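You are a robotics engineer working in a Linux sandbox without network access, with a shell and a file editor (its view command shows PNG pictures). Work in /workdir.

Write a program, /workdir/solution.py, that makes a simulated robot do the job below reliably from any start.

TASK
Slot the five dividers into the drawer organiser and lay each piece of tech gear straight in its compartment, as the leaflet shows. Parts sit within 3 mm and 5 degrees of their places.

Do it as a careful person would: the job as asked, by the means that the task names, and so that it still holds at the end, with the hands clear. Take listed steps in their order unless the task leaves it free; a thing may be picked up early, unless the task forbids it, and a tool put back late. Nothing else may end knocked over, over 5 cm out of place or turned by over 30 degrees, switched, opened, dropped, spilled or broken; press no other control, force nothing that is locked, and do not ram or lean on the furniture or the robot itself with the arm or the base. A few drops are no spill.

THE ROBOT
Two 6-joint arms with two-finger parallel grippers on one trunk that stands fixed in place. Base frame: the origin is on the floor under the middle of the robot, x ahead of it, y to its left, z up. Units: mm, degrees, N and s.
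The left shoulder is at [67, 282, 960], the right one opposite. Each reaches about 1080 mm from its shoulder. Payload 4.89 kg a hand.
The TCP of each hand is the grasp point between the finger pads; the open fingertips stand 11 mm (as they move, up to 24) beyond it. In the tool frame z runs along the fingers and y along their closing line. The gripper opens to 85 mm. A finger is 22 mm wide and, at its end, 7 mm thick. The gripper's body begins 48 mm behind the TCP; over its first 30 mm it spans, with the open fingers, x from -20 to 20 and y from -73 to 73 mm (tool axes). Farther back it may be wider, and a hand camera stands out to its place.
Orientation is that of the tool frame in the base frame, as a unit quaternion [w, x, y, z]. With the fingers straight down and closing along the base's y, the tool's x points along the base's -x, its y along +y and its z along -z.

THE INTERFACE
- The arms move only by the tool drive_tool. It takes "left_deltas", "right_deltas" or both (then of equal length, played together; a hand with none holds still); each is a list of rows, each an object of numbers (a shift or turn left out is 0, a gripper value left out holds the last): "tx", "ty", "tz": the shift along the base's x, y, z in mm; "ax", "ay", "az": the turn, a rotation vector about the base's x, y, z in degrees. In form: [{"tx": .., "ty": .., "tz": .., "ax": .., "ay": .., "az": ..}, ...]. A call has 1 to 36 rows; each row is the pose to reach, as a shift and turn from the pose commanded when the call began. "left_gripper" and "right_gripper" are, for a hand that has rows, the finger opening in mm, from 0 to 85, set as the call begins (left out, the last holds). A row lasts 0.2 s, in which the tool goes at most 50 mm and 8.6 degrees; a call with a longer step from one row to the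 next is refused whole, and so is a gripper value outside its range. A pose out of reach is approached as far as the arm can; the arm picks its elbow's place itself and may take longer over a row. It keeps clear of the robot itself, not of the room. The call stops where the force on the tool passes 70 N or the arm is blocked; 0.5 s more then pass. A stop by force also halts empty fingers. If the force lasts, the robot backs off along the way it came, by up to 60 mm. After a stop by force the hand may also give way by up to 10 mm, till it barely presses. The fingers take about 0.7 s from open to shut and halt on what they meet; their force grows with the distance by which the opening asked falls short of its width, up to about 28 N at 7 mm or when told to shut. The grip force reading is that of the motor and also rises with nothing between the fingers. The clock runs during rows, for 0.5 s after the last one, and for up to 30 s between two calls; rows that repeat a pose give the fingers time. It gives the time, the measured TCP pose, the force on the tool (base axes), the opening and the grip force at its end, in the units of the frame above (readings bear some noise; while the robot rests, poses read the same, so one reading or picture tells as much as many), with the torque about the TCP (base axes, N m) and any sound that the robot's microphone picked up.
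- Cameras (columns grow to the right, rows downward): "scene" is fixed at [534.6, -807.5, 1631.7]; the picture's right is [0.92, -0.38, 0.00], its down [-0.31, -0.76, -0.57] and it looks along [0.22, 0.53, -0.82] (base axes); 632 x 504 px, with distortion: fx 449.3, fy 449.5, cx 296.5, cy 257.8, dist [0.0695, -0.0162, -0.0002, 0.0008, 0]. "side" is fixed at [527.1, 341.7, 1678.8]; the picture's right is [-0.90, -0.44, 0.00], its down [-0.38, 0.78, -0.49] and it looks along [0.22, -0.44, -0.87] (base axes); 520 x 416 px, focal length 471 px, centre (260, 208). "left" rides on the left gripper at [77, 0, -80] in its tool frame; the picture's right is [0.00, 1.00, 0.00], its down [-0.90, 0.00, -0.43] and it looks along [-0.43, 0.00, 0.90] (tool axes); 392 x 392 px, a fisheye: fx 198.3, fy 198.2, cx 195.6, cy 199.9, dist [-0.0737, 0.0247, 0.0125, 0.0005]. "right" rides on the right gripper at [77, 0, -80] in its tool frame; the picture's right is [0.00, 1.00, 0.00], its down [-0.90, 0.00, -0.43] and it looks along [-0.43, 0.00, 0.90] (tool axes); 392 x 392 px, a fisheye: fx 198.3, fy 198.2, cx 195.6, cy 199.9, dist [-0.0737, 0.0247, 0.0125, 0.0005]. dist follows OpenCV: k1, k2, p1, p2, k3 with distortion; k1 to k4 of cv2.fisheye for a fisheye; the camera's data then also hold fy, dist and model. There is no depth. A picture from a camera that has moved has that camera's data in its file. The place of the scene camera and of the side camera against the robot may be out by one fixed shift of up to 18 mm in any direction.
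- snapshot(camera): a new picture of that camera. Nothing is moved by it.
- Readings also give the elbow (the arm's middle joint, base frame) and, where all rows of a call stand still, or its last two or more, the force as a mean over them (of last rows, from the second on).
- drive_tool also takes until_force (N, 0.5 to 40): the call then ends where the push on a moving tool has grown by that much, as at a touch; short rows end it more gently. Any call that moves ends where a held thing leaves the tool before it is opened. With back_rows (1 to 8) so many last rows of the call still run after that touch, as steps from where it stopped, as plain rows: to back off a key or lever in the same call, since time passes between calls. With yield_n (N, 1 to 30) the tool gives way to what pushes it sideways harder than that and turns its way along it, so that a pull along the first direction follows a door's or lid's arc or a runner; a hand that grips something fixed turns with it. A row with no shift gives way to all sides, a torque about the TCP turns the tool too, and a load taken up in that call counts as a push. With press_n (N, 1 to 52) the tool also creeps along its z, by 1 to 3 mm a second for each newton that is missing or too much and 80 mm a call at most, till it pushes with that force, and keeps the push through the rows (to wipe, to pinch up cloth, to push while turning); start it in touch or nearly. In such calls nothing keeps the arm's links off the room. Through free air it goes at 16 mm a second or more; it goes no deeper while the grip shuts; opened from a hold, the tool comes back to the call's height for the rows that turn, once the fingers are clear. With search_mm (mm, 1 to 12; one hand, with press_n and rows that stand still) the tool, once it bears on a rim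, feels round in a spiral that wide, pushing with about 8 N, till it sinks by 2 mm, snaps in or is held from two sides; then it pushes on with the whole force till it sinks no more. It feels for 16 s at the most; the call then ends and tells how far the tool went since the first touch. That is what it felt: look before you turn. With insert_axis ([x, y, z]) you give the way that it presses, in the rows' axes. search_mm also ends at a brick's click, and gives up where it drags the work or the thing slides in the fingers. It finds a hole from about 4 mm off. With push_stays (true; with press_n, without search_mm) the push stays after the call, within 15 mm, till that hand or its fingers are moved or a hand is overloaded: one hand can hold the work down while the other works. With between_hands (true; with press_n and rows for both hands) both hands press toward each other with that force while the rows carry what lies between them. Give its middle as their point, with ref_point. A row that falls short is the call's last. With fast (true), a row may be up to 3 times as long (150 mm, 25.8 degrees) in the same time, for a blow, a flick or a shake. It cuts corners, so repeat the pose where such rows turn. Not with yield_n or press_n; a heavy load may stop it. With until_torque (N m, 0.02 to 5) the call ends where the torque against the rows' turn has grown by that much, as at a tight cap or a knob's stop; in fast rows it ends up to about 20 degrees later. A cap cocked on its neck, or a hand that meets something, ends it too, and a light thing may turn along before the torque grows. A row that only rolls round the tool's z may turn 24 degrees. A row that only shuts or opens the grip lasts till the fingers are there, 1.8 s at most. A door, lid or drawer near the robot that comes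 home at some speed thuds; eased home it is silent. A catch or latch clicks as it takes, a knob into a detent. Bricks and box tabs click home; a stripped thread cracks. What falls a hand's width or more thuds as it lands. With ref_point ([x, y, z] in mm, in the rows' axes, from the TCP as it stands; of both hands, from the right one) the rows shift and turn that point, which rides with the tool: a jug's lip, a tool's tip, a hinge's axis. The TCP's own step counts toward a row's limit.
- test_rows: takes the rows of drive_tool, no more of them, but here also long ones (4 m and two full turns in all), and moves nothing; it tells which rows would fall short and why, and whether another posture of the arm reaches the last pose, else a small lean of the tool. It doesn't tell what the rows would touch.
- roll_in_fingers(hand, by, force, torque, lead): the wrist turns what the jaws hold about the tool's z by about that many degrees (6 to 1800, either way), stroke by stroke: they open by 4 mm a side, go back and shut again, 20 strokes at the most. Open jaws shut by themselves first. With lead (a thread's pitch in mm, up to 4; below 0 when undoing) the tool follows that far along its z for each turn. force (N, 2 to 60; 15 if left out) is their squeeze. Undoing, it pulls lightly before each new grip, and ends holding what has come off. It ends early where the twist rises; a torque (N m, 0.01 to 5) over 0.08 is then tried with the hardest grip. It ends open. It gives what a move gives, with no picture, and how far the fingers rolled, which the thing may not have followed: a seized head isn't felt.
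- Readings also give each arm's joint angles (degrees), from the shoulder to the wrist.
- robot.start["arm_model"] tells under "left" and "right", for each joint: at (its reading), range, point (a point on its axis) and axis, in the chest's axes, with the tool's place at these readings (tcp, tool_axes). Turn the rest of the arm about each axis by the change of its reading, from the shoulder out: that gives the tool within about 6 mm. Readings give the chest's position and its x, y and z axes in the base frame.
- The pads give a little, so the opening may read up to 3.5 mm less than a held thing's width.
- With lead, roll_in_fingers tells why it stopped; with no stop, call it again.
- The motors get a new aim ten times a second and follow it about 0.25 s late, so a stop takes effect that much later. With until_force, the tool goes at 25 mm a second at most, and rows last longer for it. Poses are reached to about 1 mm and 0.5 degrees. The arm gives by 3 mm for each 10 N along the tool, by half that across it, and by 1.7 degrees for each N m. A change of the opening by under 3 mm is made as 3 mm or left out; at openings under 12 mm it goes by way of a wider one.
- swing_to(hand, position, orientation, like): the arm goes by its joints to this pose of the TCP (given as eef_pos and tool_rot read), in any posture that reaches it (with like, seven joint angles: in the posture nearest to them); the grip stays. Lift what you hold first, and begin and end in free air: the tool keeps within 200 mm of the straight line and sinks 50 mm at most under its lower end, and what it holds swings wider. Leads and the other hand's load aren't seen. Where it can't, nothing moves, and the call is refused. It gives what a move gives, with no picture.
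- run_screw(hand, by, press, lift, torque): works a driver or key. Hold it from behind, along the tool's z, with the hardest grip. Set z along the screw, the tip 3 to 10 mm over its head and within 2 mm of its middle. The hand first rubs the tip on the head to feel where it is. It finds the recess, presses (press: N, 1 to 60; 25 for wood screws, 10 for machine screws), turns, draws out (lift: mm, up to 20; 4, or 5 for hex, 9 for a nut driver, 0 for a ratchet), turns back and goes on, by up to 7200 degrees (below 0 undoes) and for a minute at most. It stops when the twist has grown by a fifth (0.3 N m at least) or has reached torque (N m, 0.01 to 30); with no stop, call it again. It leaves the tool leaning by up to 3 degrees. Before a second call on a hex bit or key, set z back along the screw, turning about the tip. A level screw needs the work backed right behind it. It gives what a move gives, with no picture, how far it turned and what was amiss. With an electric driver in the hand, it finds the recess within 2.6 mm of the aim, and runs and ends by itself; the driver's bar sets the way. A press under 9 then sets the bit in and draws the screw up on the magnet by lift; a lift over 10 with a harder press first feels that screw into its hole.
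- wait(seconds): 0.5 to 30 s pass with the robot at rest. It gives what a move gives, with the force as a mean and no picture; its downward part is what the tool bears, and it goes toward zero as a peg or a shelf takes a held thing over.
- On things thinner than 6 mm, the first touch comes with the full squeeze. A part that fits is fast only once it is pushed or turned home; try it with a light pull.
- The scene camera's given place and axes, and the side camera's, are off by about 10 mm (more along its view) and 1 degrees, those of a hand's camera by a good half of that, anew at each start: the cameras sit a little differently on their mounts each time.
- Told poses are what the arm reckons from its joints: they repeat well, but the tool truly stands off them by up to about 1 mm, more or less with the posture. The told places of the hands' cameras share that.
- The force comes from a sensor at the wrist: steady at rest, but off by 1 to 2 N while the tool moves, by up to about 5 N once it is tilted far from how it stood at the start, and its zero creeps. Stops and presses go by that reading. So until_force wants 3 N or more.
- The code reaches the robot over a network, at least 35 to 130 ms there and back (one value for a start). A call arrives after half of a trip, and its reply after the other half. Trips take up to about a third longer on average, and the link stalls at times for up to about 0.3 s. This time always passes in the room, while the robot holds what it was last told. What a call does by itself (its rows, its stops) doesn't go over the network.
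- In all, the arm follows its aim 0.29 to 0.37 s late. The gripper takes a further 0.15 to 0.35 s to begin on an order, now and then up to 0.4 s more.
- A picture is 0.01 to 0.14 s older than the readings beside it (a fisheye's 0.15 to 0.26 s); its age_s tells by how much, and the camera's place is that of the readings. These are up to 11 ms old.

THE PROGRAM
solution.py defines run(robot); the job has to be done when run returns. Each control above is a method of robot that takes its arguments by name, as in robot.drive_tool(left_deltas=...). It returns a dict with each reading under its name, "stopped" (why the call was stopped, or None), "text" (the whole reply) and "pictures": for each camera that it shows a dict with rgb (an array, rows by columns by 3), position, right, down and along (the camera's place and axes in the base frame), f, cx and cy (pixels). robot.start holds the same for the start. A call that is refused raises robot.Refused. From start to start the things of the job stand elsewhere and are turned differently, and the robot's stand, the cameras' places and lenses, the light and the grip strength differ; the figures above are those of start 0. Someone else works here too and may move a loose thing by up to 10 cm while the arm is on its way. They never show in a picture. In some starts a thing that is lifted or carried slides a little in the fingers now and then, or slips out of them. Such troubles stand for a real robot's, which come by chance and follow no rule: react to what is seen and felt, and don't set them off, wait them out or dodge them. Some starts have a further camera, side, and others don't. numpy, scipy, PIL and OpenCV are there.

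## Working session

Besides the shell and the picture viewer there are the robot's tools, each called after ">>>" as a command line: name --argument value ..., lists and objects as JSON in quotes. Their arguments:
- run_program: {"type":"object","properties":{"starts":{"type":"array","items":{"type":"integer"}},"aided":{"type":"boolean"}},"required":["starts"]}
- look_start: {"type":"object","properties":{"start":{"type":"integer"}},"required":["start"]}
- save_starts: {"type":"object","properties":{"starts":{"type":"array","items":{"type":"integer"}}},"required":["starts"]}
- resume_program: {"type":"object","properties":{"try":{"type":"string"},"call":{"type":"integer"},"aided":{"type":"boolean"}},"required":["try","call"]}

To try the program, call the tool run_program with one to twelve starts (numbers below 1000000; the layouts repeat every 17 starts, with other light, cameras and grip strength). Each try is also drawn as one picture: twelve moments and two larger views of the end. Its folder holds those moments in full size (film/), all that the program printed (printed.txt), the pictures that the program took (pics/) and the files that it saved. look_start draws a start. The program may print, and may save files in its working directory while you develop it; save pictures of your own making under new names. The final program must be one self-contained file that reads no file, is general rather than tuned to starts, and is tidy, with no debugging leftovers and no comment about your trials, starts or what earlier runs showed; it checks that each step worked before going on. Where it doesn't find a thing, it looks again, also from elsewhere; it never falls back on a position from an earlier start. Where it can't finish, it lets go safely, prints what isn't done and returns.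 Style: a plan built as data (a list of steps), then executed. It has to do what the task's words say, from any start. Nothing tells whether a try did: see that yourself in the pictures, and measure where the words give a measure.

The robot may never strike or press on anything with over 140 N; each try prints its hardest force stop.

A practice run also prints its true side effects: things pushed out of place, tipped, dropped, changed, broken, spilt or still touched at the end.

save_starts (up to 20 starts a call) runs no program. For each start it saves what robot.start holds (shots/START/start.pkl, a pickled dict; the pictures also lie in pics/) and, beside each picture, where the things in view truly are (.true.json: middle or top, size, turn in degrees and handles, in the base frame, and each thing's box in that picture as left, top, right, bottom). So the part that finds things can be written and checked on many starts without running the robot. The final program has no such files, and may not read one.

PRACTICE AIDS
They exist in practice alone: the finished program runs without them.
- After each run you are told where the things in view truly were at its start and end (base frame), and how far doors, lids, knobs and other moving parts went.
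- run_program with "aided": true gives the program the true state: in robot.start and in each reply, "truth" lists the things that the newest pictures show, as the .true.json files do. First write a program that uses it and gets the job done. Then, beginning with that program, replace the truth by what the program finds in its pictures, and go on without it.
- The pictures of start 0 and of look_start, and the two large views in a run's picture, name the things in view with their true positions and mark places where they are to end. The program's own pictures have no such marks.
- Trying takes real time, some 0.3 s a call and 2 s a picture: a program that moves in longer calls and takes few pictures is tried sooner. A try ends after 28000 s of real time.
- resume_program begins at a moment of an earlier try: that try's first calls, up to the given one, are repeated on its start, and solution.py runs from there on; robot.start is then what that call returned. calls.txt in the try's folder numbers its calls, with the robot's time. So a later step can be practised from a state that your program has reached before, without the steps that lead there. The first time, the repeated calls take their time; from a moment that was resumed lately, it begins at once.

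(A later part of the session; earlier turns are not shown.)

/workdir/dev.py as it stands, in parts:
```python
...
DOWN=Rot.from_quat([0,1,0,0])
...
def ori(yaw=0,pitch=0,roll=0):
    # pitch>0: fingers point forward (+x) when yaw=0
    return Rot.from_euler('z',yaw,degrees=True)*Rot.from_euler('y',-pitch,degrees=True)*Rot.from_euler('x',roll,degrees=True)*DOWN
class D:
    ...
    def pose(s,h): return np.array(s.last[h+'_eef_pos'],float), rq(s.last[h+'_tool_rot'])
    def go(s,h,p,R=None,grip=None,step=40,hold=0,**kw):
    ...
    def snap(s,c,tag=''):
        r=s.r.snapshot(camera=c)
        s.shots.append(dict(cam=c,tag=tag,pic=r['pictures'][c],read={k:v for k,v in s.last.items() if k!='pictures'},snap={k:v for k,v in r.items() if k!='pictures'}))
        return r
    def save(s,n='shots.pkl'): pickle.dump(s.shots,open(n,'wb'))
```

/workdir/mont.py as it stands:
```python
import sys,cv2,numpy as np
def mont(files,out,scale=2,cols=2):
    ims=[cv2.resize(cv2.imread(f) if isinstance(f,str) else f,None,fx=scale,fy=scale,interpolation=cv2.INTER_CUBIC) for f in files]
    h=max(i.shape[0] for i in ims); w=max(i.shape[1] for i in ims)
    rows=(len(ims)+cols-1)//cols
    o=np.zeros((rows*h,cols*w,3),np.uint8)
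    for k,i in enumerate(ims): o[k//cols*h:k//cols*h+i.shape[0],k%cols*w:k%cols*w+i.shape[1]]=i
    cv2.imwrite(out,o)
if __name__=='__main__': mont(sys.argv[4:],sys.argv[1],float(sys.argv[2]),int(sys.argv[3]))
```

View /workdir/v/a.png

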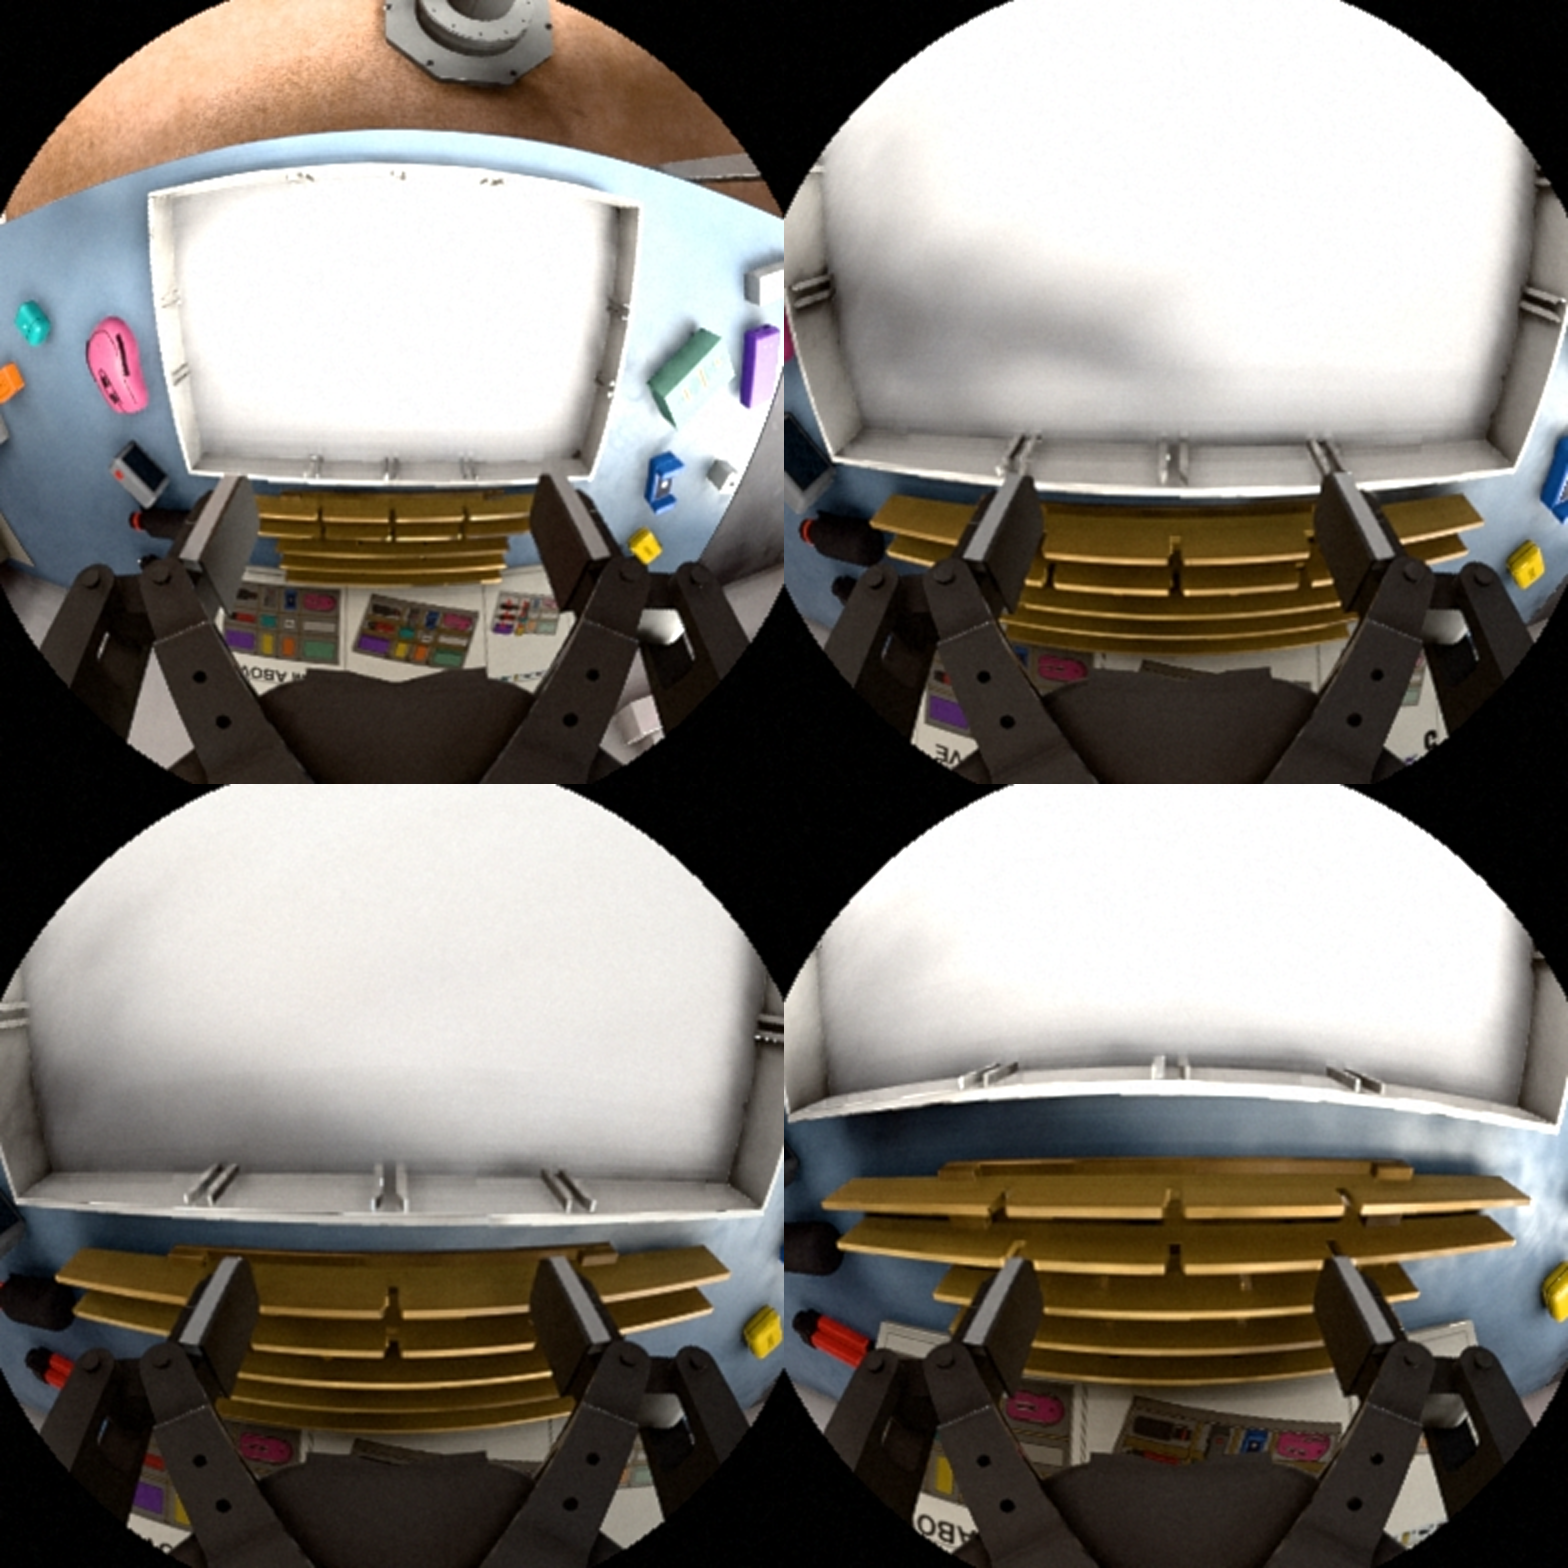

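View /workdir/v/b.png

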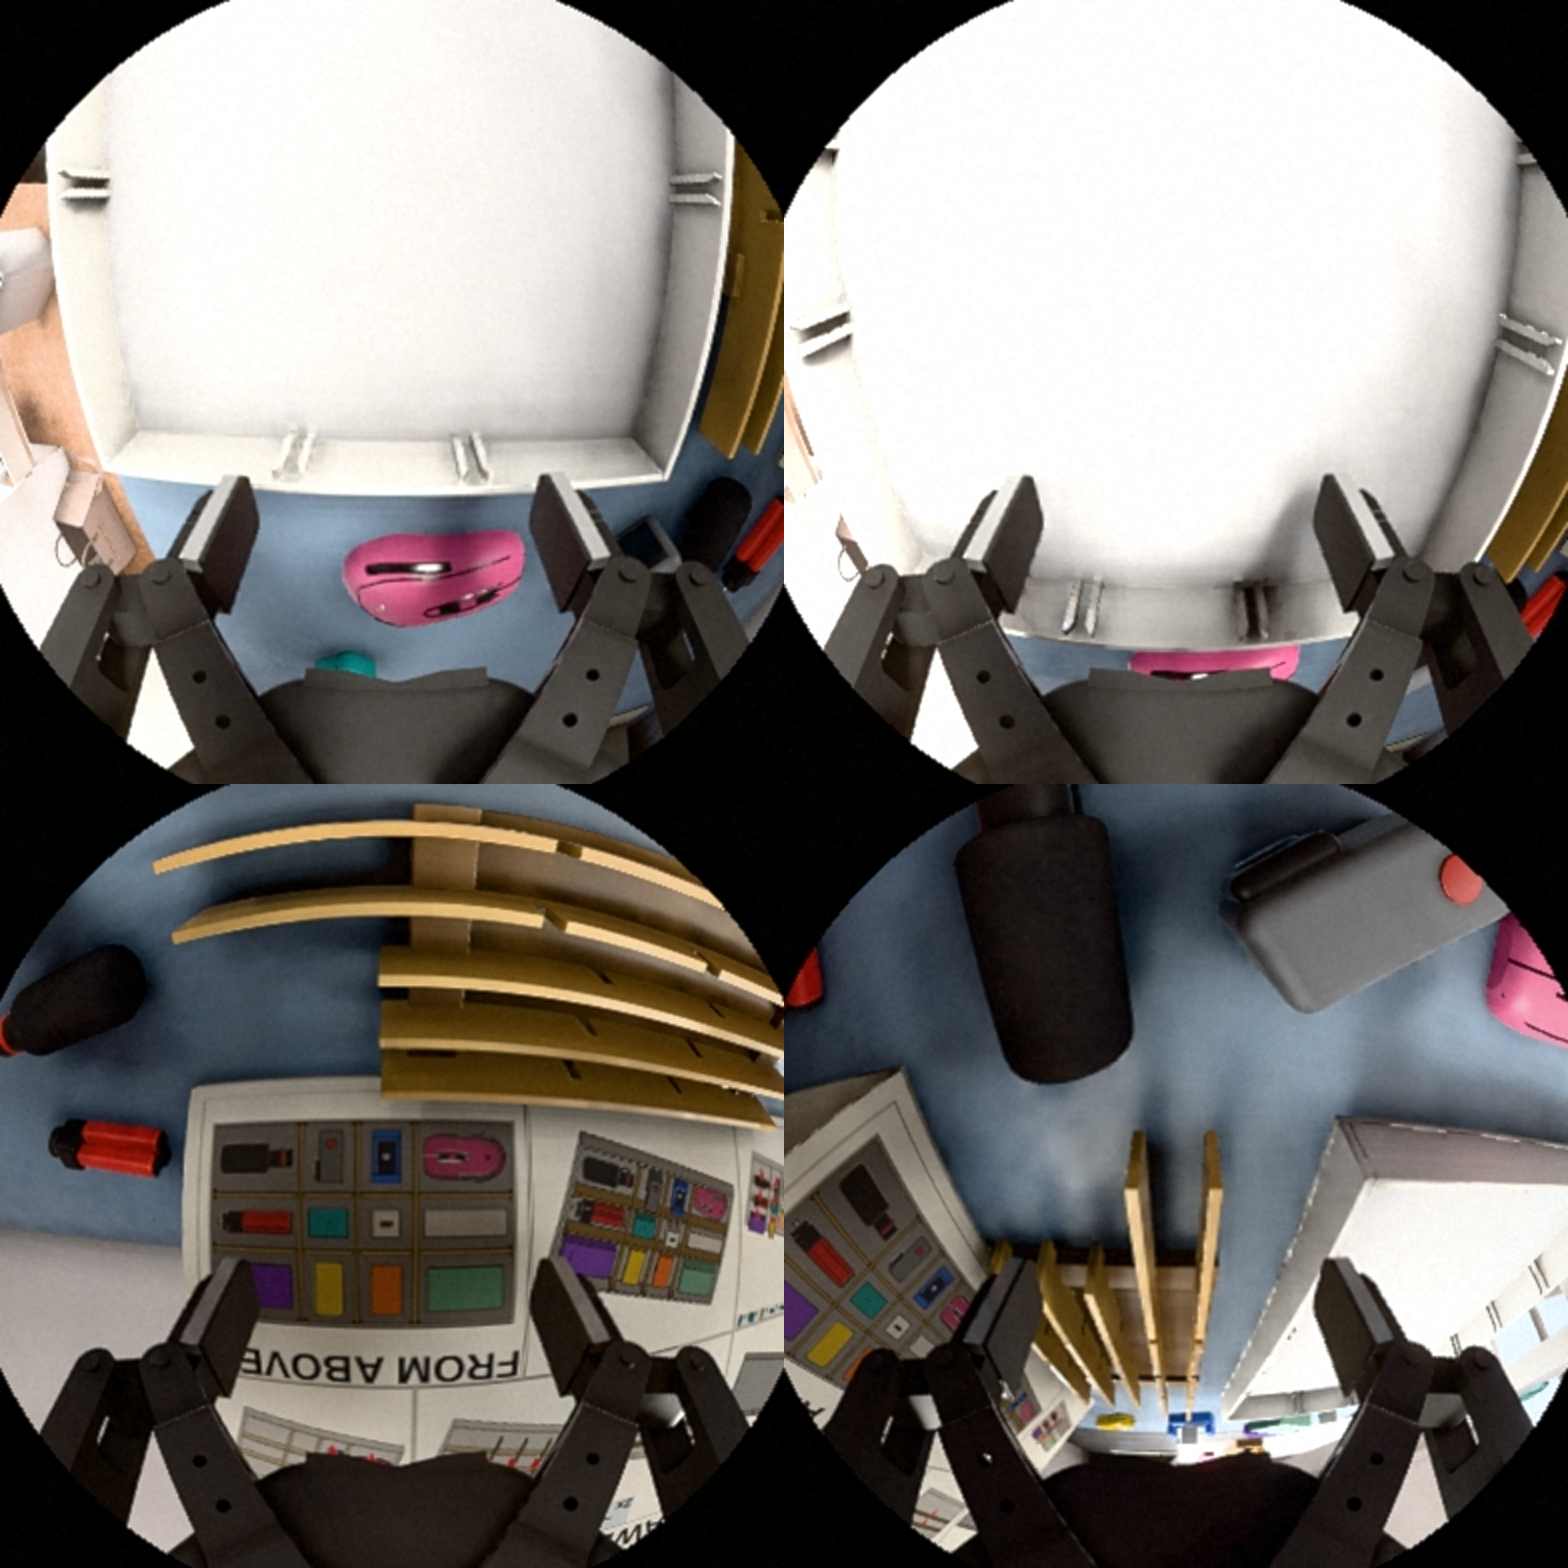

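```bash
cd /workdir
python3 -c "
import pickle
S=pickle.load(open('runs/003_start0/shots.pkl','rb'))
for s in S:
    t=s['snap']['truth']
    print(s['tag'],type(t),[ (x['name'],x['centre'],x['size']) for x in (t['things'] if isinstance(t,dict) else t) if 'teal' in x['name'] or 'charger' in x['name'] or 'rack' in x['name']], len(t))
print(S[0]['snap']['truth'][:1], S[0]['snap']['taken'])
print({k:v for k,v in S[0]['pic'].items() if k!='rgb'})
print(S[0]['read'].keys())
"
cat > solution.py <<'EOF'
import sys,os
sys.path.insert(0,'/workdir')
from dev import *
CAM=np.array([77,0,-80.])
def run(robot):
    d=D(robot)
    T={}
    for t in robot.start['truth']: T.setdefault(t['name'],t)
    c=np.array(T['drawer organiser']['centre']); cx,cy=c[:2]
    rk=T['long divider']['centre']
    def view(cam,R,tag,h='right',up=True):
        p=np.array(cam)-R.apply(CAM)
        d.go(h,p,R,hold=1); d.snap(h,tag)
    d.go('left',[500,450,1050])
    for yaw,pitch,off,z in [(0,0,(-60,0),1020),(0,15,(-60,0),980),(-90,0,(0,40),1020),(-150,0,(60,0),1020),(-60,15,(0,60),980),(60,15,(0,-60),980),(90,0,(0,-40),1020),(150,0,(60,0),1020),(0,-15,(0,0),1020)]:
        d.go('right',d.pose('right')[0],ori(yaw/2,pitch)) 
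        view([cx+off[0],cy+off[1],z],ori(yaw,pitch),'cal')
    view([cx+40,cy,900],ori(0,20),'x')
    view([cx+75,cy,830],ori(0,25),'rib')
    view([cx+105,cy+5,825],ori(0,35),'rib')
    view([cx+65,cy,805],ori(0,45),'rib')
    view([rk[0]-15,rk[1],825],ori(0,35),'notch')
    view([rk[0]+45,rk[1]-80,830],ori(0,35),'notch')
    view([rk[0]+60,rk[1]-110,850],ori(0,50),'leaf')
    view([rk[0]+75,rk[1]-110,850],ori(0,45),'leaf')
    view([rk[0]+55,rk[1]+10,850],ori(0,55),'leaf')
    view([rk[0]+40,rk[1],880],ori(0,30),'x')
    view([cx,cy-100,900],ori(-90,20),'x')
    view([cx+30,cy-135,825],ori(-90,30),'rib')
    view([cx+30,cy-170,822],ori(-90,35),'rib')
    d.save()
EOF
```

```text
tray <class 'list'> [] 16
farwall <class 'list'> [] 16
farwall2 <class 'list'> [] 16
rack <class 'list'> [] 16
endwall <class 'list'> [] 16
endwall2 <class 'list'> [] 16
leaf0 <class 'list'> [] 16
leaf1 <class 'list'> [] 16
rackend <class 'list'> [] 16
[{'name': 'drawer organiser', 'centre': [729.0, -209.0, 757.0], 'size': [364.0, 240.0, 34.0], 'yaw': -91.0, 'tilt': 0, 'foot_top_z': [740.0, 774.0]}] 
{'position': array([ 652.9, -209.1, 1030.5]), 'right': array([-0.e+00,  1.e+00,  7.e-04]), 'down': array([ 9.041e-01, -2.000e-04,  4.272e-01]), 'along': array([ 4.272e-01,  6.000e-04, -9.041e-01]), 'f': 198.3, 'cx': 195.6, 'cy': 199.9, 'fy': 198.2, 'dist': array([-0.0737,  0.0247,  0.0125,  0.0005]), 'model': 'fisheye', 'age_s': 0.209}
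dict_keys(['stopped', 'text', 't', 'left_eef_pos', 'left_tool_rot', 'left_force', 'left_wrist_torque', 'left_gripper_width', 'left_finger_force', 'left_joint angles', 'left_elbow', 'right_eef_pos', 'right_tool_rot', 'right_force', 'right_wrist_torque', 'right_gripper_width', 'right_finger_force', 'right_joint angles', 'right_elbow', "right joints allow a turn about the tool's z of", 'chest position', 'chest axes', 'truth'])
```

>>> run_program --starts '[2]' --aided true

```text
start 2: the program ran to its end; ended at 60 s after 54 calls; force stops 0; side effects: none; picture: runs/004_start2/film.png
truly, at the start (base frame, mm): drawer organiser middle [732.0, -202.0, 757.0], turned -89.0 degrees; long divider middle [882.0, -192.0, 758.0], turned -89.0 degrees; long divider middle [906.0, -191.0, 758.0], turned -89.0 degrees; short divider middle [930.0, -191.0, 758.0], turned -89.0 degrees; short divider middle [954.0, -191.0, 758.0], turned -89.0 degrees; short divider middle [978.0, -190.0, 758.0], turned -89.0 degrees; pink travel mouse middle [751.0, -442.0, 755.0], turned -3.0 degrees; green clip microphone carton middle [722.0, 41.0, 757.0], turned -4.0 degrees; purple power bank middle [692.0, 155.0, 752.0], turned -176.0 degrees; mini shotgun microphone middle [814.0, -593.0, 757.0], turned 72.0 degrees; white watch strap carton middle [882.0, 205.0, 752.0], turned -49.0 degrees; folded red tripod middle [977.0, -541.0, 753.0], turned 86.0 degrees; blue phone clamp middle [966.0, 54.0, 756.0], turned 90.0 degrees; orange battery case middle [892.0, -682.0, 750.0], turned 97.0 degrees; grey action camera middle [634.0, -582.0, 761.0], turned 145.0 degrees; yellow card safe middle [873.0, 69.0, 750.0], turned -96.0 degrees
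truly, at the end (base frame, mm): drawer organiser middle [732.0, -202.0, 757.0], turned -89.0 degrees; long divider middle [882.0, -192.0, 758.0], turned -89.0 degrees; long divider middle [906.0, -191.0, 758.0], turned -89.0 degrees; short divider middle [930.0, -191.0, 758.0], turned -89.0 degrees; short divider middle [954.0, -191.0, 758.0], turned -89.0 degrees; short divider middle [978.0, -190.0, 758.0], turned -89.0 degrees; pink travel mouse middle [751.0, -442.0, 755.0], turned -3.0 degrees; green clip microphone carton middle [722.0, 41.0, 757.0], turned -4.0 degrees; purple power bank middle [692.0, 155.0, 752.0], turned -176.0 degrees; mini shotgun microphone middle [814.0, -593.0, 757.0], turned 72.0 degrees; white watch strap carton middle [882.0, 205.0, 752.0], turned -49.0 degrees; folded red tripod middle [977.0, -541.0, 753.0], turned 86.0 degrees; blue phone clamp middle [966.0, 54.0, 756.0], turned 90.0 degrees; orange battery case middle [892.0, -682.0, 750.0], turned 97.0 degrees; grey action camera middle [634.0, -582.0, 761.0], turned 145.0 degrees; yellow card safe middle [873.0, 69.0, 750.0], turned -96.0 degrees
 w 85.2 []
right go [ 779.1 -224.1  921.7] err [0.  0.  0.2] [-0.08 -0.01 -0.09] None F [0.6, -0.4, 0.0] w 85.2 []
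right go [ 779.5 -179.7  922.7] err [ 0.76 -0.34 -0.36] [0.1  0.18 0.19] None F [0.6, -0.3, 0.1] w 85.2 []
right go [ 780.3 -180.   922.3] err [-0.2  0.   0.4] [ 0.15 -0.06  0.03] None F [-0.4, 0.0, 0.5] w 85.2 []
right go [ 732. -165.  940.] err [-0.1  0.  -0.6] [ 0.08 -0.08 -0.16] None F [-0.2, -0.4, 0.5] w 85.2 []
right go [ 731.9 -165.   939.4] err [-0.1  0.   1. ] [-0.09 -0.07  0.05] None F [-0.1, -0.3, 0.1] w 85.2 []
right go [ 725.3 -163.5  940. ] err [ 0.38 -0.3  -0.5 ] [-0.03 -0.11 -0.13] None F [-0.3, -0.3, 0.4] w 85.2 []
right go [ 725.7 -163.8  939.5] err [-0.1  0.8 -0.2] [ 0.23 -0.07 -0.03] None F [-1.1, -0.5, 0.0] w 85.2 []
right go [ 785.7 -202.   922.8] err [-0.37 -1.1   0.  ] [-0.23  0.17  0.03] None F [-1.2, -0.8, 0.2] w 85.2 []
right go [ 871.7 -202.   851.2] err [ 0.18  0.1  -0.06] [ 0.11 -0.04  0.02] None F [0.7, 0.2, 0.4] w 85.2 []
right go [ 910.6 -202.   790. ] err [0.   0.   0.66] [ 0.   -0.07  0.  ] None F [1.1, 0.3, 0.3] w 85.2 []
right go [ 946.  -197.   803.6] err [-0.66  0.   -0.33] [-0.25  0.09  0.04] None F [1.1, -0.1, 0.4] w 85.2 []
right go [ 908.  -202.   802.9] err [ 0.88  0.8  -0.38] [ 0.   -0.03  0.  ] None F [2.5, 0.1, 0.9] w 85.2 []
right go [ 976.  -192.   803.6] err [-0.26 -0.6   0.67] [ 0.29 -0.02 -0.15] None F [1.2, 0.2, 0.7] w 85.2 []
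right go [1036.  -272.   808.6] err [-5.36  5.2   4.37] [ 0.6  -0.02  1.15] None F [-20.6, 8.8, 8.8] w 86.8 []
right go [1052.8 -302.   857.6] err [ 5.02 -5.2  -4.56] [-0.31  0.31 -0.15] stopped in row 3 (right hand): the held thing left the tool; the commanded pose is now the measured one F [-0.9, 0.0, 1.6] w 85.2 []
right go [1068.  -302.   847.9] err [-3.52 -2.3  12.02] [-0.42 -0.9  -0.79] None F [-16.4, -4.7, 17.4] w 86.5 []
right go [1046.7 -182.   867.2] err [ 10.2  -65.3  -10.39] [-0.15  5.46 -0.46] stopped in row 4 (right hand): the held thing left the tool; the commanded pose is now the measured one F [-3.5, 0.7, 4.3] w 85.5 []
right go [1028.7 -192.   849.2] err [ 1.22 -1.7  -3.52] [-0.27  0.45 -0.31] None F [1.3, -0.3, 0.6] w 85.2 []
right go [ 732.  -401.7  851.2] err [-0.4  -0.18  0.14] [-0.12  0.08 -0.01] None F [-0.9, -0.2, 0.9] w 85.2 []
right go [ 762.  -443.7  794.2] err [ 0.4  -0.02 -0.12] [ 0.26  0.37 -0.18] None F [-1.4, -0.3, 1.3] w 85.2 []
right go [ 762.  -481.   800.6] err [0.1  0.16 0.27] [-0.23 -0.2  -0.11] None F [-1.5, -0.2, 1.4] w 85.2 []
```

```bash
cd /workdir; python3 -c "
import pickle,cv2
from mont import mont
S=pickle.load(open('runs/004_start2/shots.pkl','rb'))
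print([(i,s['tag']) for i,s in enumerate(S)])
g=lambda i: S[i]['pic']['rgb'][:,:,::-1]
mont([g(i)[20:300] for i in (10,11,12,13,14,21)],'v/a.png',2,2)
mont([g(i)[100:340,60:330] for i in (15,16)],'v/b.png',3,2)
"
```

```text
[(0, 'cal'), (1, 'cal'), (2, 'cal'), (3, 'cal'), (4, 'cal'), (5, 'cal'), (6, 'cal'), (7, 'cal'), (8, 'cal'), (9, 'x'), (10, 'rib'), (11, 'rib'), (12, 'rib'), (13, 'notch'), (14, 'notch'), (15, 'leaf'), (16, 'leaf'), (17, 'leaf'), (18, 'x'), (19, 'x'), (20, 'rib'), (21, 'rib')]
```

View /workdir/v/a.png

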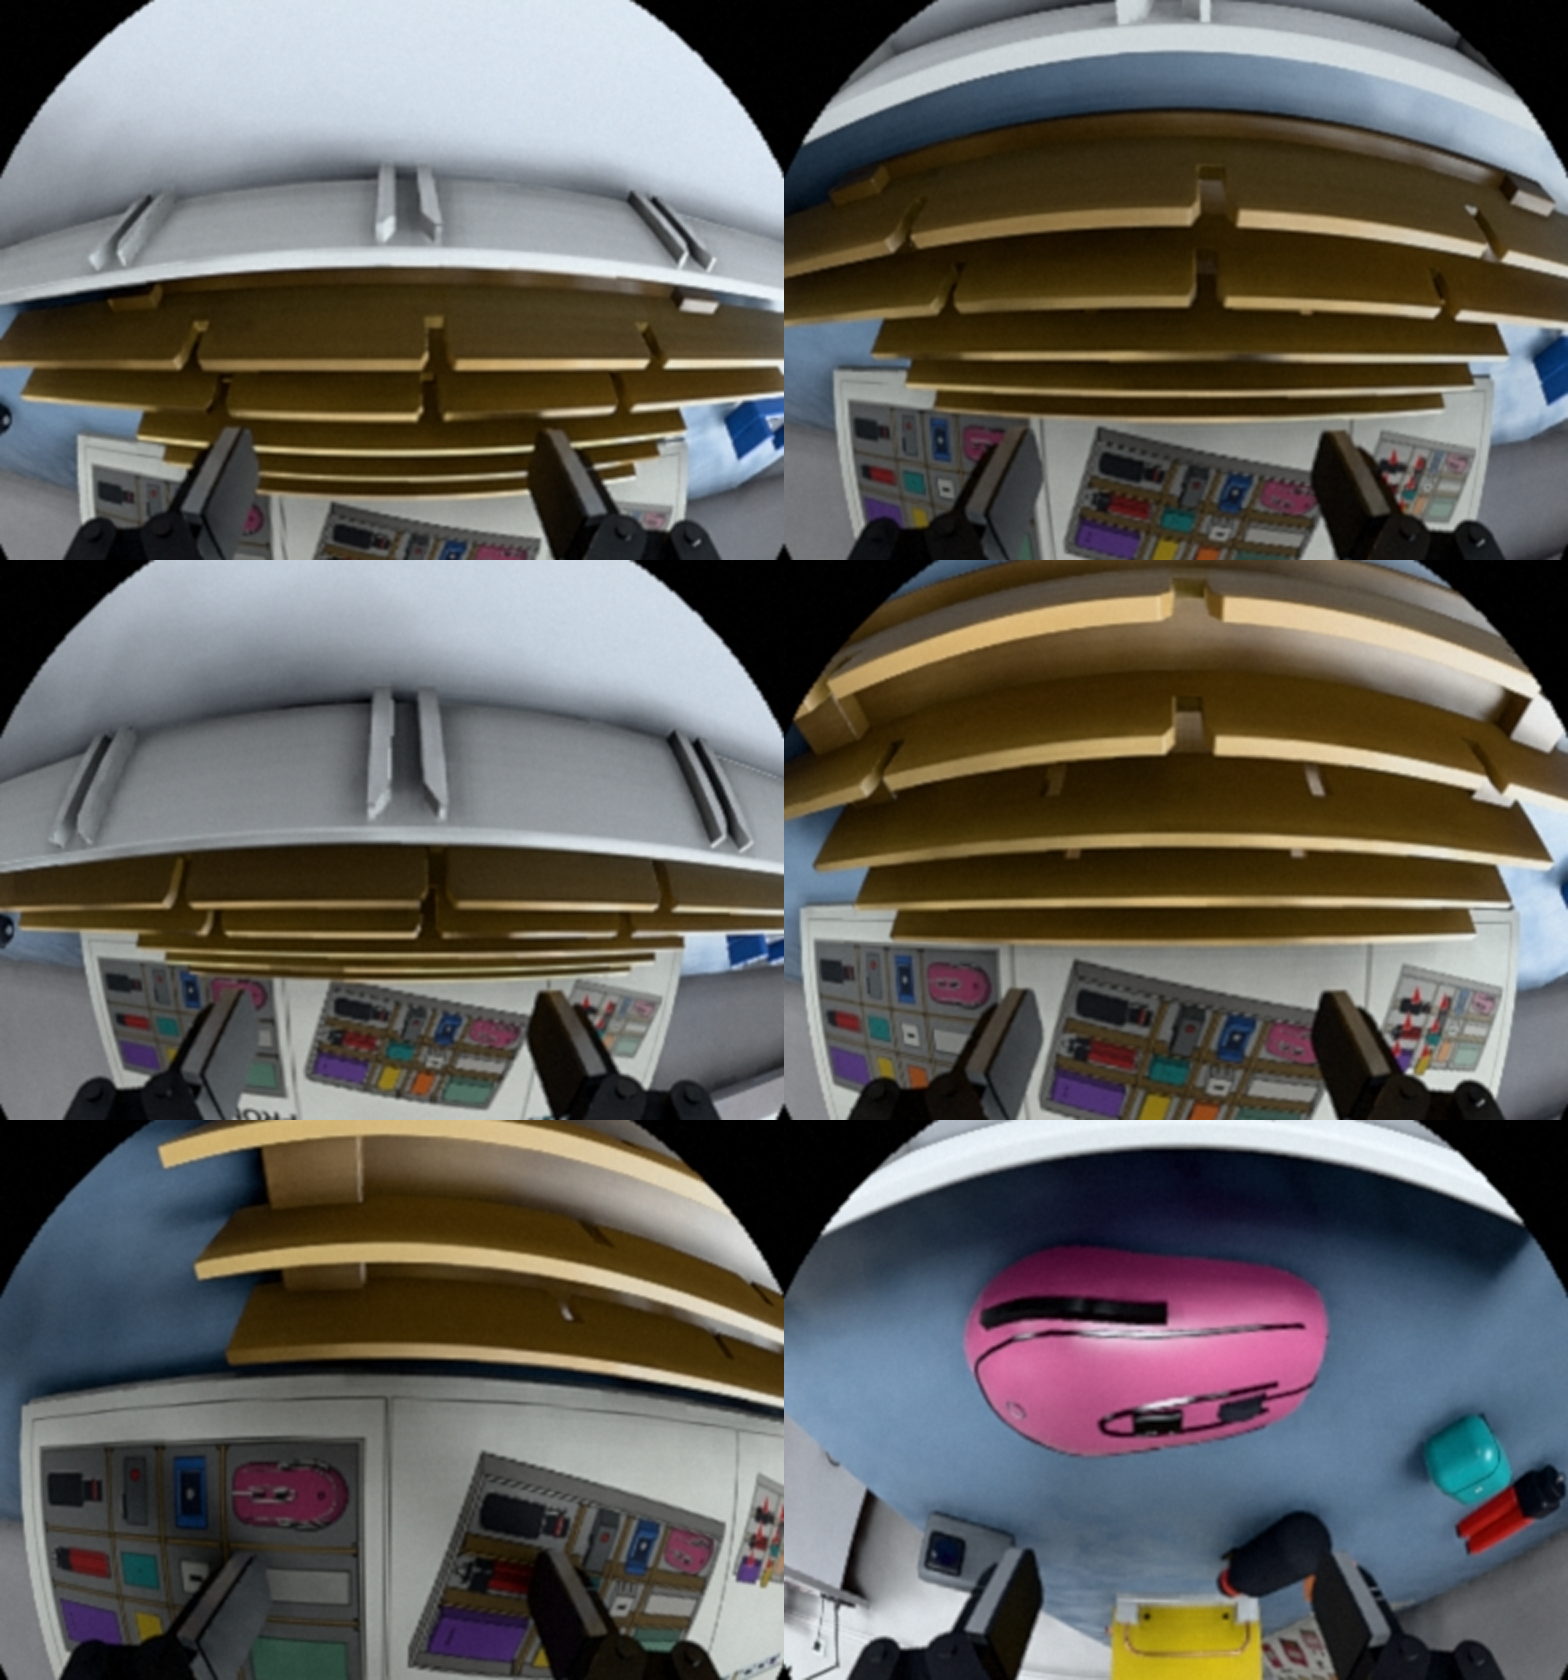

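View /workdir/v/b.png

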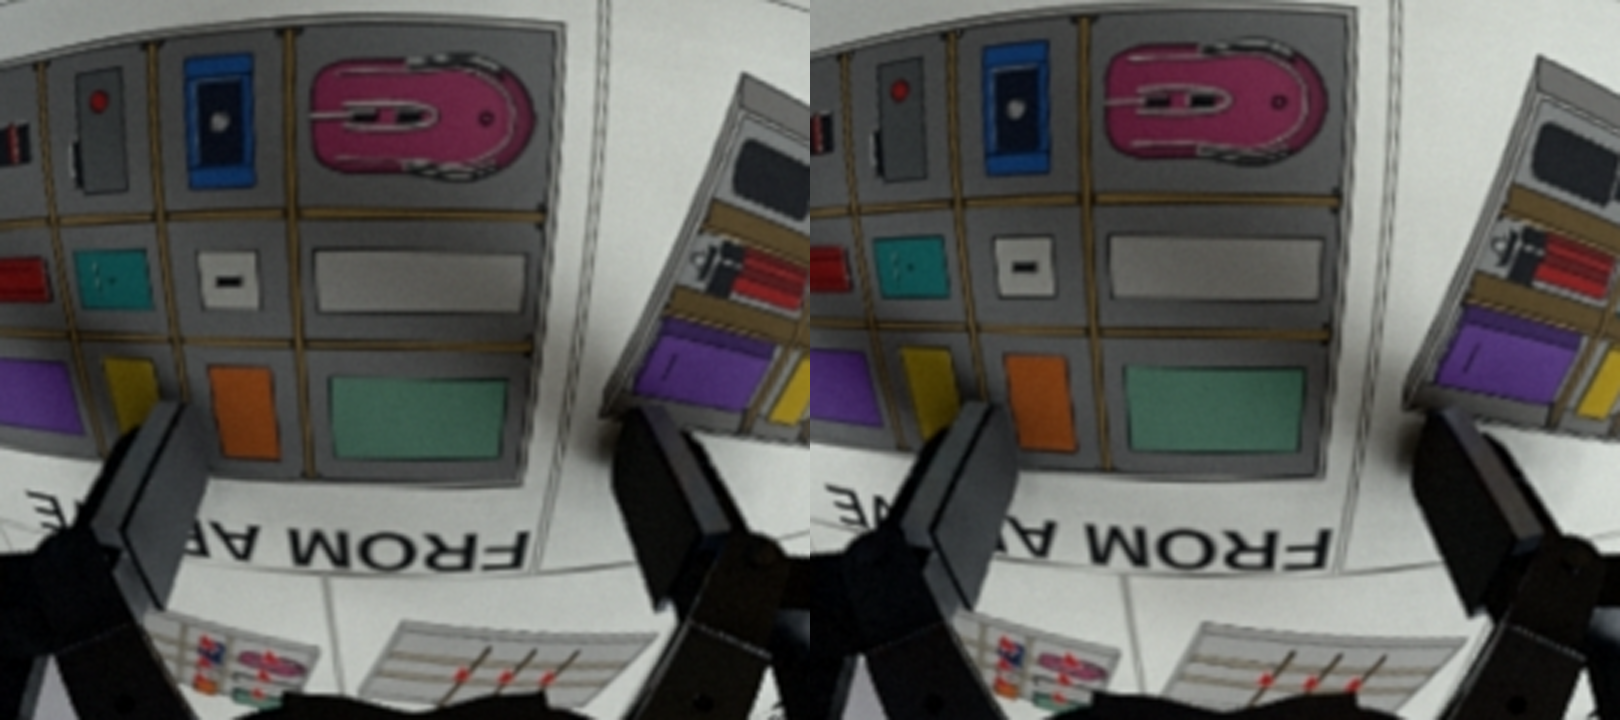

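```bash
cd /workdir
cat > cam.py <<'EOF'
import numpy as np, cv2
def project(pic,P,pos=None,R=None):
    pos=pic['position'] if pos is None else pos
    R=np.array([pic['right'],pic['down'],pic['along']]) if R is None else R
    c=(np.asarray(P,float)-pos)@R.T
    r=np.hypot(c[...,0],c[...,1])+1e-9; th=np.arctan2(r,c[...,2]); k=pic['dist']; t2=th*th
    td=th*(1+t2*(k[0]+t2*(k[1]+t2*(k[2]+t2*k[3]))))
    return np.stack([pic['cx']+pic['f']*td*c[...,0]/r,pic['cy']+pic['fy']*td*c[...,1]/r],-1)
def ray(pic,uv):
    uv=np.asarray(uv,float); x=(uv[...,0]-pic['cx'])/pic['f']; y=(uv[...,1]-pic['cy'])/pic['fy']
    td=np.hypot(x,y)+1e-9; th=td.copy(); k=pic['dist']
    for _ in range(10):
        t2=th*th; th=td/(1+t2*(k[0]+t2*(k[1]+t2*(k[2]+t2*k[3]))))
    return np.stack([np.sin(th)*x/td,np.sin(th)*y/td,np.cos(th)],-1)
EOF
cat > leaf.py <<'EOF'
import pickle,cv2,numpy as np
from cam import *
S=pickle.load(open('runs/004_start2/shots.pkl','rb'))
pic=S[15]['pic']
# grid crossings in zoomed crop -> tray coords (u along long side to the right in leaflet, v toward far side)
def z(p): return (np.array(p)+0.5)/3-0.5+[60,100]
pts=z([[566,22],[523,485],[293,213],[301,336],[160,216],[172,332]])
tray=np.array([[-182,-120],[-182,120],[-62,-31],[-62,31],[0,-31],[0,31.]])
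r=ray(pic,pts); n=r[:,:2]/r[:,2:]
H,_=cv2.findHomography(tray,n)
U,V=np.meshgrid(np.arange(-190,190,.25),np.arange(130,-130,-.25))
q=np.stack([U,V,np.ones_like(U)],-1)@H.T
uv=project(pic,q*np.sign(q[...,2:]),np.zeros(3),np.eye(3)).astype(np.float32)
im=cv2.remap(pic['rgb'][:,:,::-1],uv[...,0],uv[...,1],cv2.INTER_CUBIC)
im=np.clip(im*1.6,0,255).astype(np.uint8)
for u in range(-180,181,20):
    x=int((u+190)*4); cv2.line(im,(x,0),(x,12),(0,0,255)); cv2.putText(im,str(u),(x-14,26),0,.4,(0,0,255))
cv2.imwrite('v/a.png',im)
EOF
python3 leaf.py
```

```text
(no output)
```

View /workdir/v/a.png

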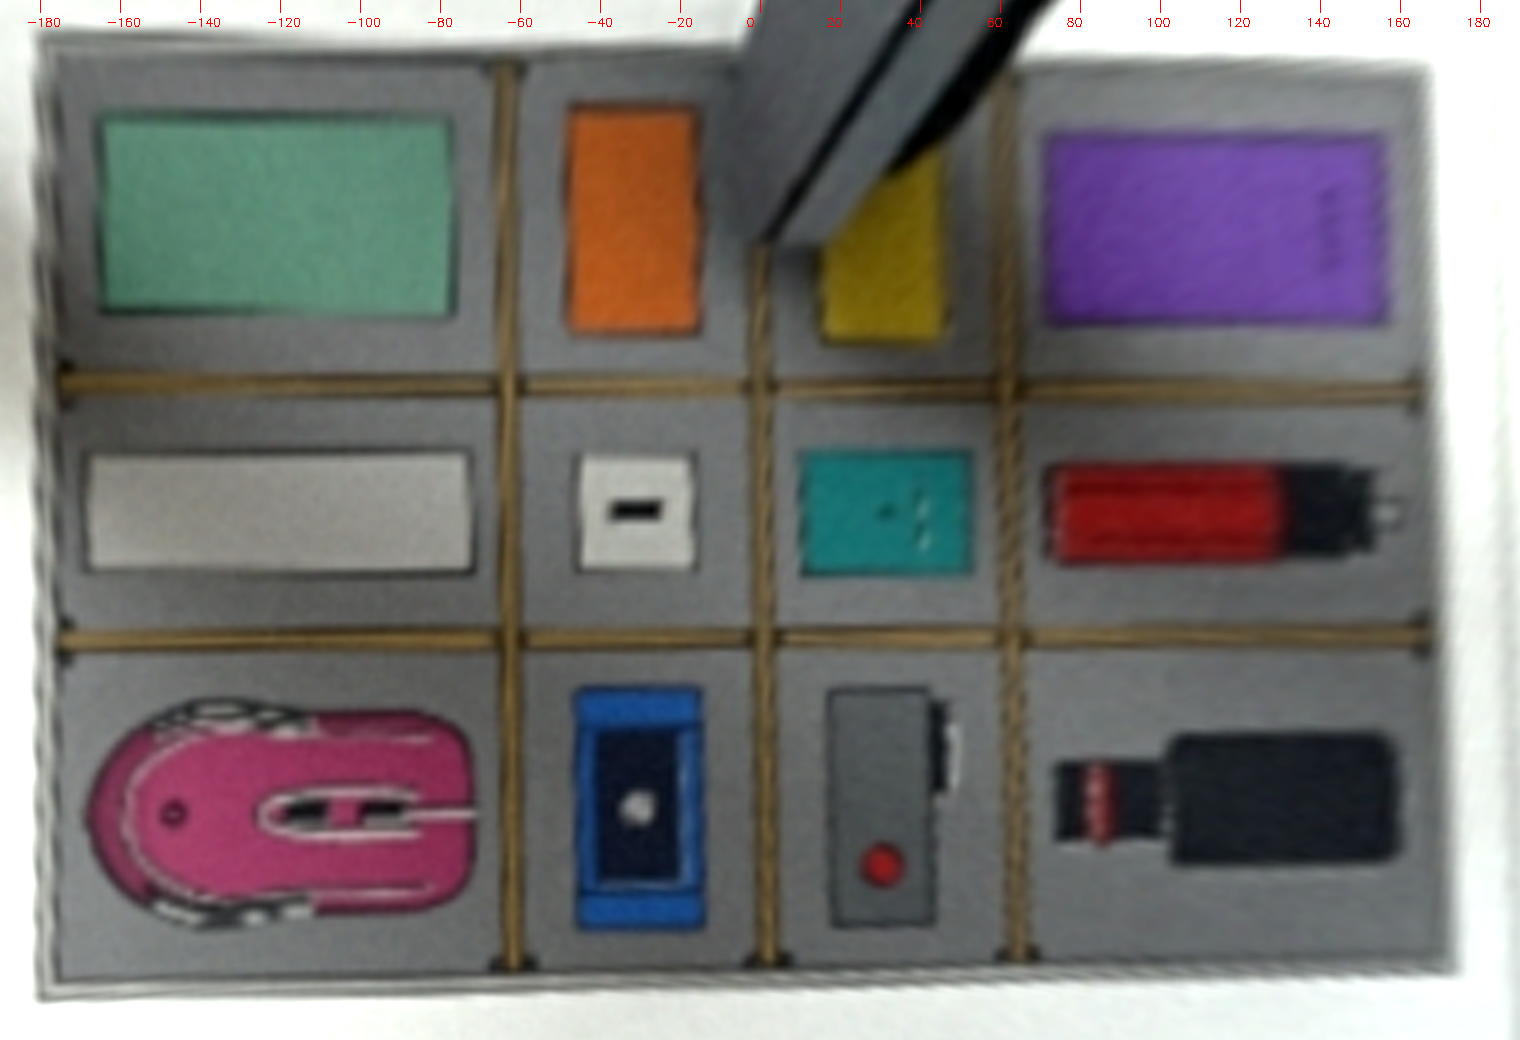

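```bash
cd /workdir
cat > solution.py <<'EOF'
import sys,os
sys.path.insert(0,'/workdir')
from dev import *
def run(robot):
    d=D(robot)
    p0,R0=d.pose('right')
    def st(tag):
        p,R=d.pose('right'); print(tag,np.round(p-cmd,2),np.round((R*DOWN.inv()).as_rotvec(degrees=True),2),d.last['right_force'],d.last['right_wrist_torque'],d.last['right_gripper_width'],d.last['right_finger_force'],d.last['stopped'],d.last['t'])
    cmd=p0.copy()
    def mv(dp,n=1,hold=0,**kw):
        nonlocal cmd
        rows=[dict(tx=dp[0]*(i+1)/n,ty=dp[1]*(i+1)/n,tz=dp[2]*(i+1)/n) for i in range(n)]
        d.last=robot.drive_tool(right_deltas=rows+[rows[-1]]*hold,**kw); cmd=cmd+dp
    mv(np.array([730,-200,850.])-p0,8); st('big')
    for i in range(3): mv([0,0,0]); st('zero')
    d.last=robot.wait(seconds=1); st('wait')
    for i in range(5): mv([.3,0,0]); st('0.3')
    for i in range(4): mv([0,0,-2]); st('2')
    for i in range(4): mv([0,0,-8]); st('8')
    for i in range(4): mv([0,50*(-1)**i,0],2,2); st('50')
    for w in (85,60,40,20,8,0):
        mv([0,0,775-cmd[2]],3,4,right_gripper=w); st('open %d'%w)
        mv([0,0,-30],15,0,until_force=4); st('touch'); print(d.last['right_eef_pos'])
        cmd=d.pose('right')[0]
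        mv([0,0,0],1,2); st('rest')
    print(d.last['text'])
EOF
```

```text
(no output)
```

>>> run_program --starts '[2]' --aided true

```text
start 2: the program ran to its end; ended at 57 s after 40 calls; force stops 0; side effects: none; picture: runs/005_start2/film.png
truly, at the start (base frame, mm): drawer organiser middle [732.0, -202.0, 757.0], turned -89.0 degrees; long divider middle [882.0, -192.0, 758.0], turned -89.0 degrees; long divider middle [906.0, -191.0, 758.0], turned -89.0 degrees; short divider middle [930.0, -191.0, 758.0], turned -89.0 degrees; short divider middle [954.0, -191.0, 758.0], turned -89.0 degrees; short divider middle [978.0, -190.0, 758.0], turned -89.0 degrees; pink travel mouse middle [751.0, -442.0, 755.0], turned -3.0 degrees; green clip microphone carton middle [722.0, 41.0, 757.0], turned -4.0 degrees; purple power bank middle [692.0, 155.0, 752.0], turned -176.0 degrees; mini shotgun microphone middle [814.0, -593.0, 757.0], turned 72.0 degrees; white watch strap carton middle [882.0, 205.0, 752.0], turned -49.0 degrees; folded red tripod middle [977.0, -541.0, 753.0], turned 86.0 degrees; blue phone clamp middle [966.0, 54.0, 756.0], turned 90.0 degrees; orange battery case middle [892.0, -682.0, 750.0], turned 97.0 degrees; grey action camera middle [634.0, -582.0, 761.0], turned 145.0 degrees; yellow card safe middle [873.0, 69.0, 750.0], turned -96.0 degrees
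truly, at the end (base frame, mm): drawer organiser middle [732.0, -202.0, 757.0], turned -89.0 degrees; long divider middle [882.0, -192.0, 758.0], turned -89.0 degrees; long divider middle [906.0, -191.0, 758.0], turned -89.0 degrees; short divider middle [930.0, -191.0, 758.0], turned -89.0 degrees; short divider middle [954.0, -191.0, 758.0], turned -89.0 degrees; short divider middle [978.0, -190.0, 758.0], turned -89.0 degrees; pink travel mouse middle [751.0, -442.0, 755.0], turned -3.0 degrees; green clip microphone carton middle [722.0, 41.0, 757.0], turned -4.0 degrees; purple power bank middle [692.0, 155.0, 752.0], turned -176.0 degrees; mini shotgun microphone middle [814.0, -593.0, 757.0], turned 72.0 degrees; white watch strap carton middle [882.0, 205.0, 752.0], turned -49.0 degrees; folded red tripod middle [977.0, -541.0, 753.0], turned 86.0 degrees; blue phone clamp middle [966.0, 54.0, 756.0], turned 90.0 degrees; orange battery case middle [892.0, -682.0, 750.0], turned 97.0 degrees; grey action camera middle [634.0, -582.0, 761.0], turned 145.0 degrees; yellow card safe middle [873.0, 69.0, 750.0], turned -96.0 degrees
tool changed by as much as was asked; the commanded pose now lies on the row's line, as far along as the tool got 39.9
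[732.2, -199.7, 766.8]
rest [-0.1  0.   0. ] [ 0.    0.   -0.11] [-0.3, -0.2, 0.1] [0.04, -0.03, 0.0] 40.5 0.0 None 41.2
open 20 [-0.4 -0.1 -0.3] [ 0.    0.   -0.11] [-0.3, -0.4, 0.1] [0.06, -0.03, -0.02] 20.5 0.0 None 43.3
touch [-0.1  0.1 23.3] [ 0.    0.   -0.11] [-0.9, -0.5, 2.1] [0.05, 0.0, -0.01] 20.5 0.0 stopped in row 5 (right hand): the force on the tool changed by as much as was asked; the commanded pose now lies on the row's line, as far along as the tool got 45.0
[732.1, -199.6, 768.3]
rest [ 0.  -0.1  0. ] [ 0.    0.   -0.11] [-0.6, -0.5, 0.6] [0.06, -0.07, 0.0] 20.5 0.0 None 46.2
open 8 [-0.3 -0.1 -0.1] [ 0.    0.   -0.11] [-0.3, -0.5, 0.0] [0.07, -0.01, 0.01] 8.8 0.0 None 48.3
touch [ 0.  -0.1 23.6] [ 0.    0.   -0.11] [-0.3, 0.0, 0.4] [0.02, -0.04, 0.02] 8.8 0.0 stopped in row 6 (right hand): the force on the tool changed by as much as was asked; the commanded pose now lies on the row's line, as far along as the tool got 50.1
[732.1, -199.7, 768.6]
rest [0. 0. 0.] [ 0.    0.   -0.11] [-1.0, -0.1, 1.9] [0.0, -0.02, 0.01] 8.8 0.0 None 51.4
open 0 [-0.1  0.1 -0.1] [ 0.    0.   -0.11] [-0.5, -0.1, -0.2] [0.03, -0.05, -0.01] 0.0 31.3 None 53.4
touch [ 0.2  0.3 23.2] [ 0.    0.   -0.11] [-0.3, -0.3, 0.5] [0.05, -0.03, 0.0] 0.0 31.0 stopped in row 6 (right hand): the force on the tool changed by as much as was asked; the commanded pose now lies on the row's line, as far along as the tool got 55.2
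[732.3, -199.4, 768.2]
rest [-0.1  0.   0. ] [ 0.    0.   -0.11] [-0.4, -0.2, 0.3] [0.04, -0.04, 0.0] 0.0 30.7 None 56.5
t: 56.5
left_eef_pos: [609.4, 240.2, 1064.8]
left_tool_rot: [0.001, 0.0, 1.0, 0.0]
left_force: [-0.4, 0.3, 0.1]
left_mean force: [-0.4, 0.28, 0.08]
left_wrist_torque: [-0.04, -0.07, -0.01]
left_gripper_width: 85.2
left_finger_force: 0.0
left_joint angles: [4.7, 10.4, 0.0, 90.1, 100.5, 90.0, 4.7]
left_elbow: [136.1, 407.2, 1378.1]
right_eef_pos: [732.2, -199.4, 768.2]
right_tool_rot: [0.0, 0.001, 1.0, 0.0]
right_force: [-0.4, -0.2, 0.3]
right_mean force: [-0.37, -0.35, 0.51]
right_wrist_torque: [0.04, -0.04, 0.0]
right_gripper_width: 0.0
right_finger_force: 30.7
right_joint angles: [7.2, 44.2, 0.0, 86.3, 130.5, 90.0, 7.3]
right_elbow: [353.1, -376.0, 1265.0]
right joints allow a turn about the tool's z of: [160.0, -180.0]
chest position: [-0.0, -0.0, 959.9]
chest axes: [[1.0, 0.0, 0.0], [0.0, 1.0, 0.0], [0.0, 0.0, 1.0]]
```

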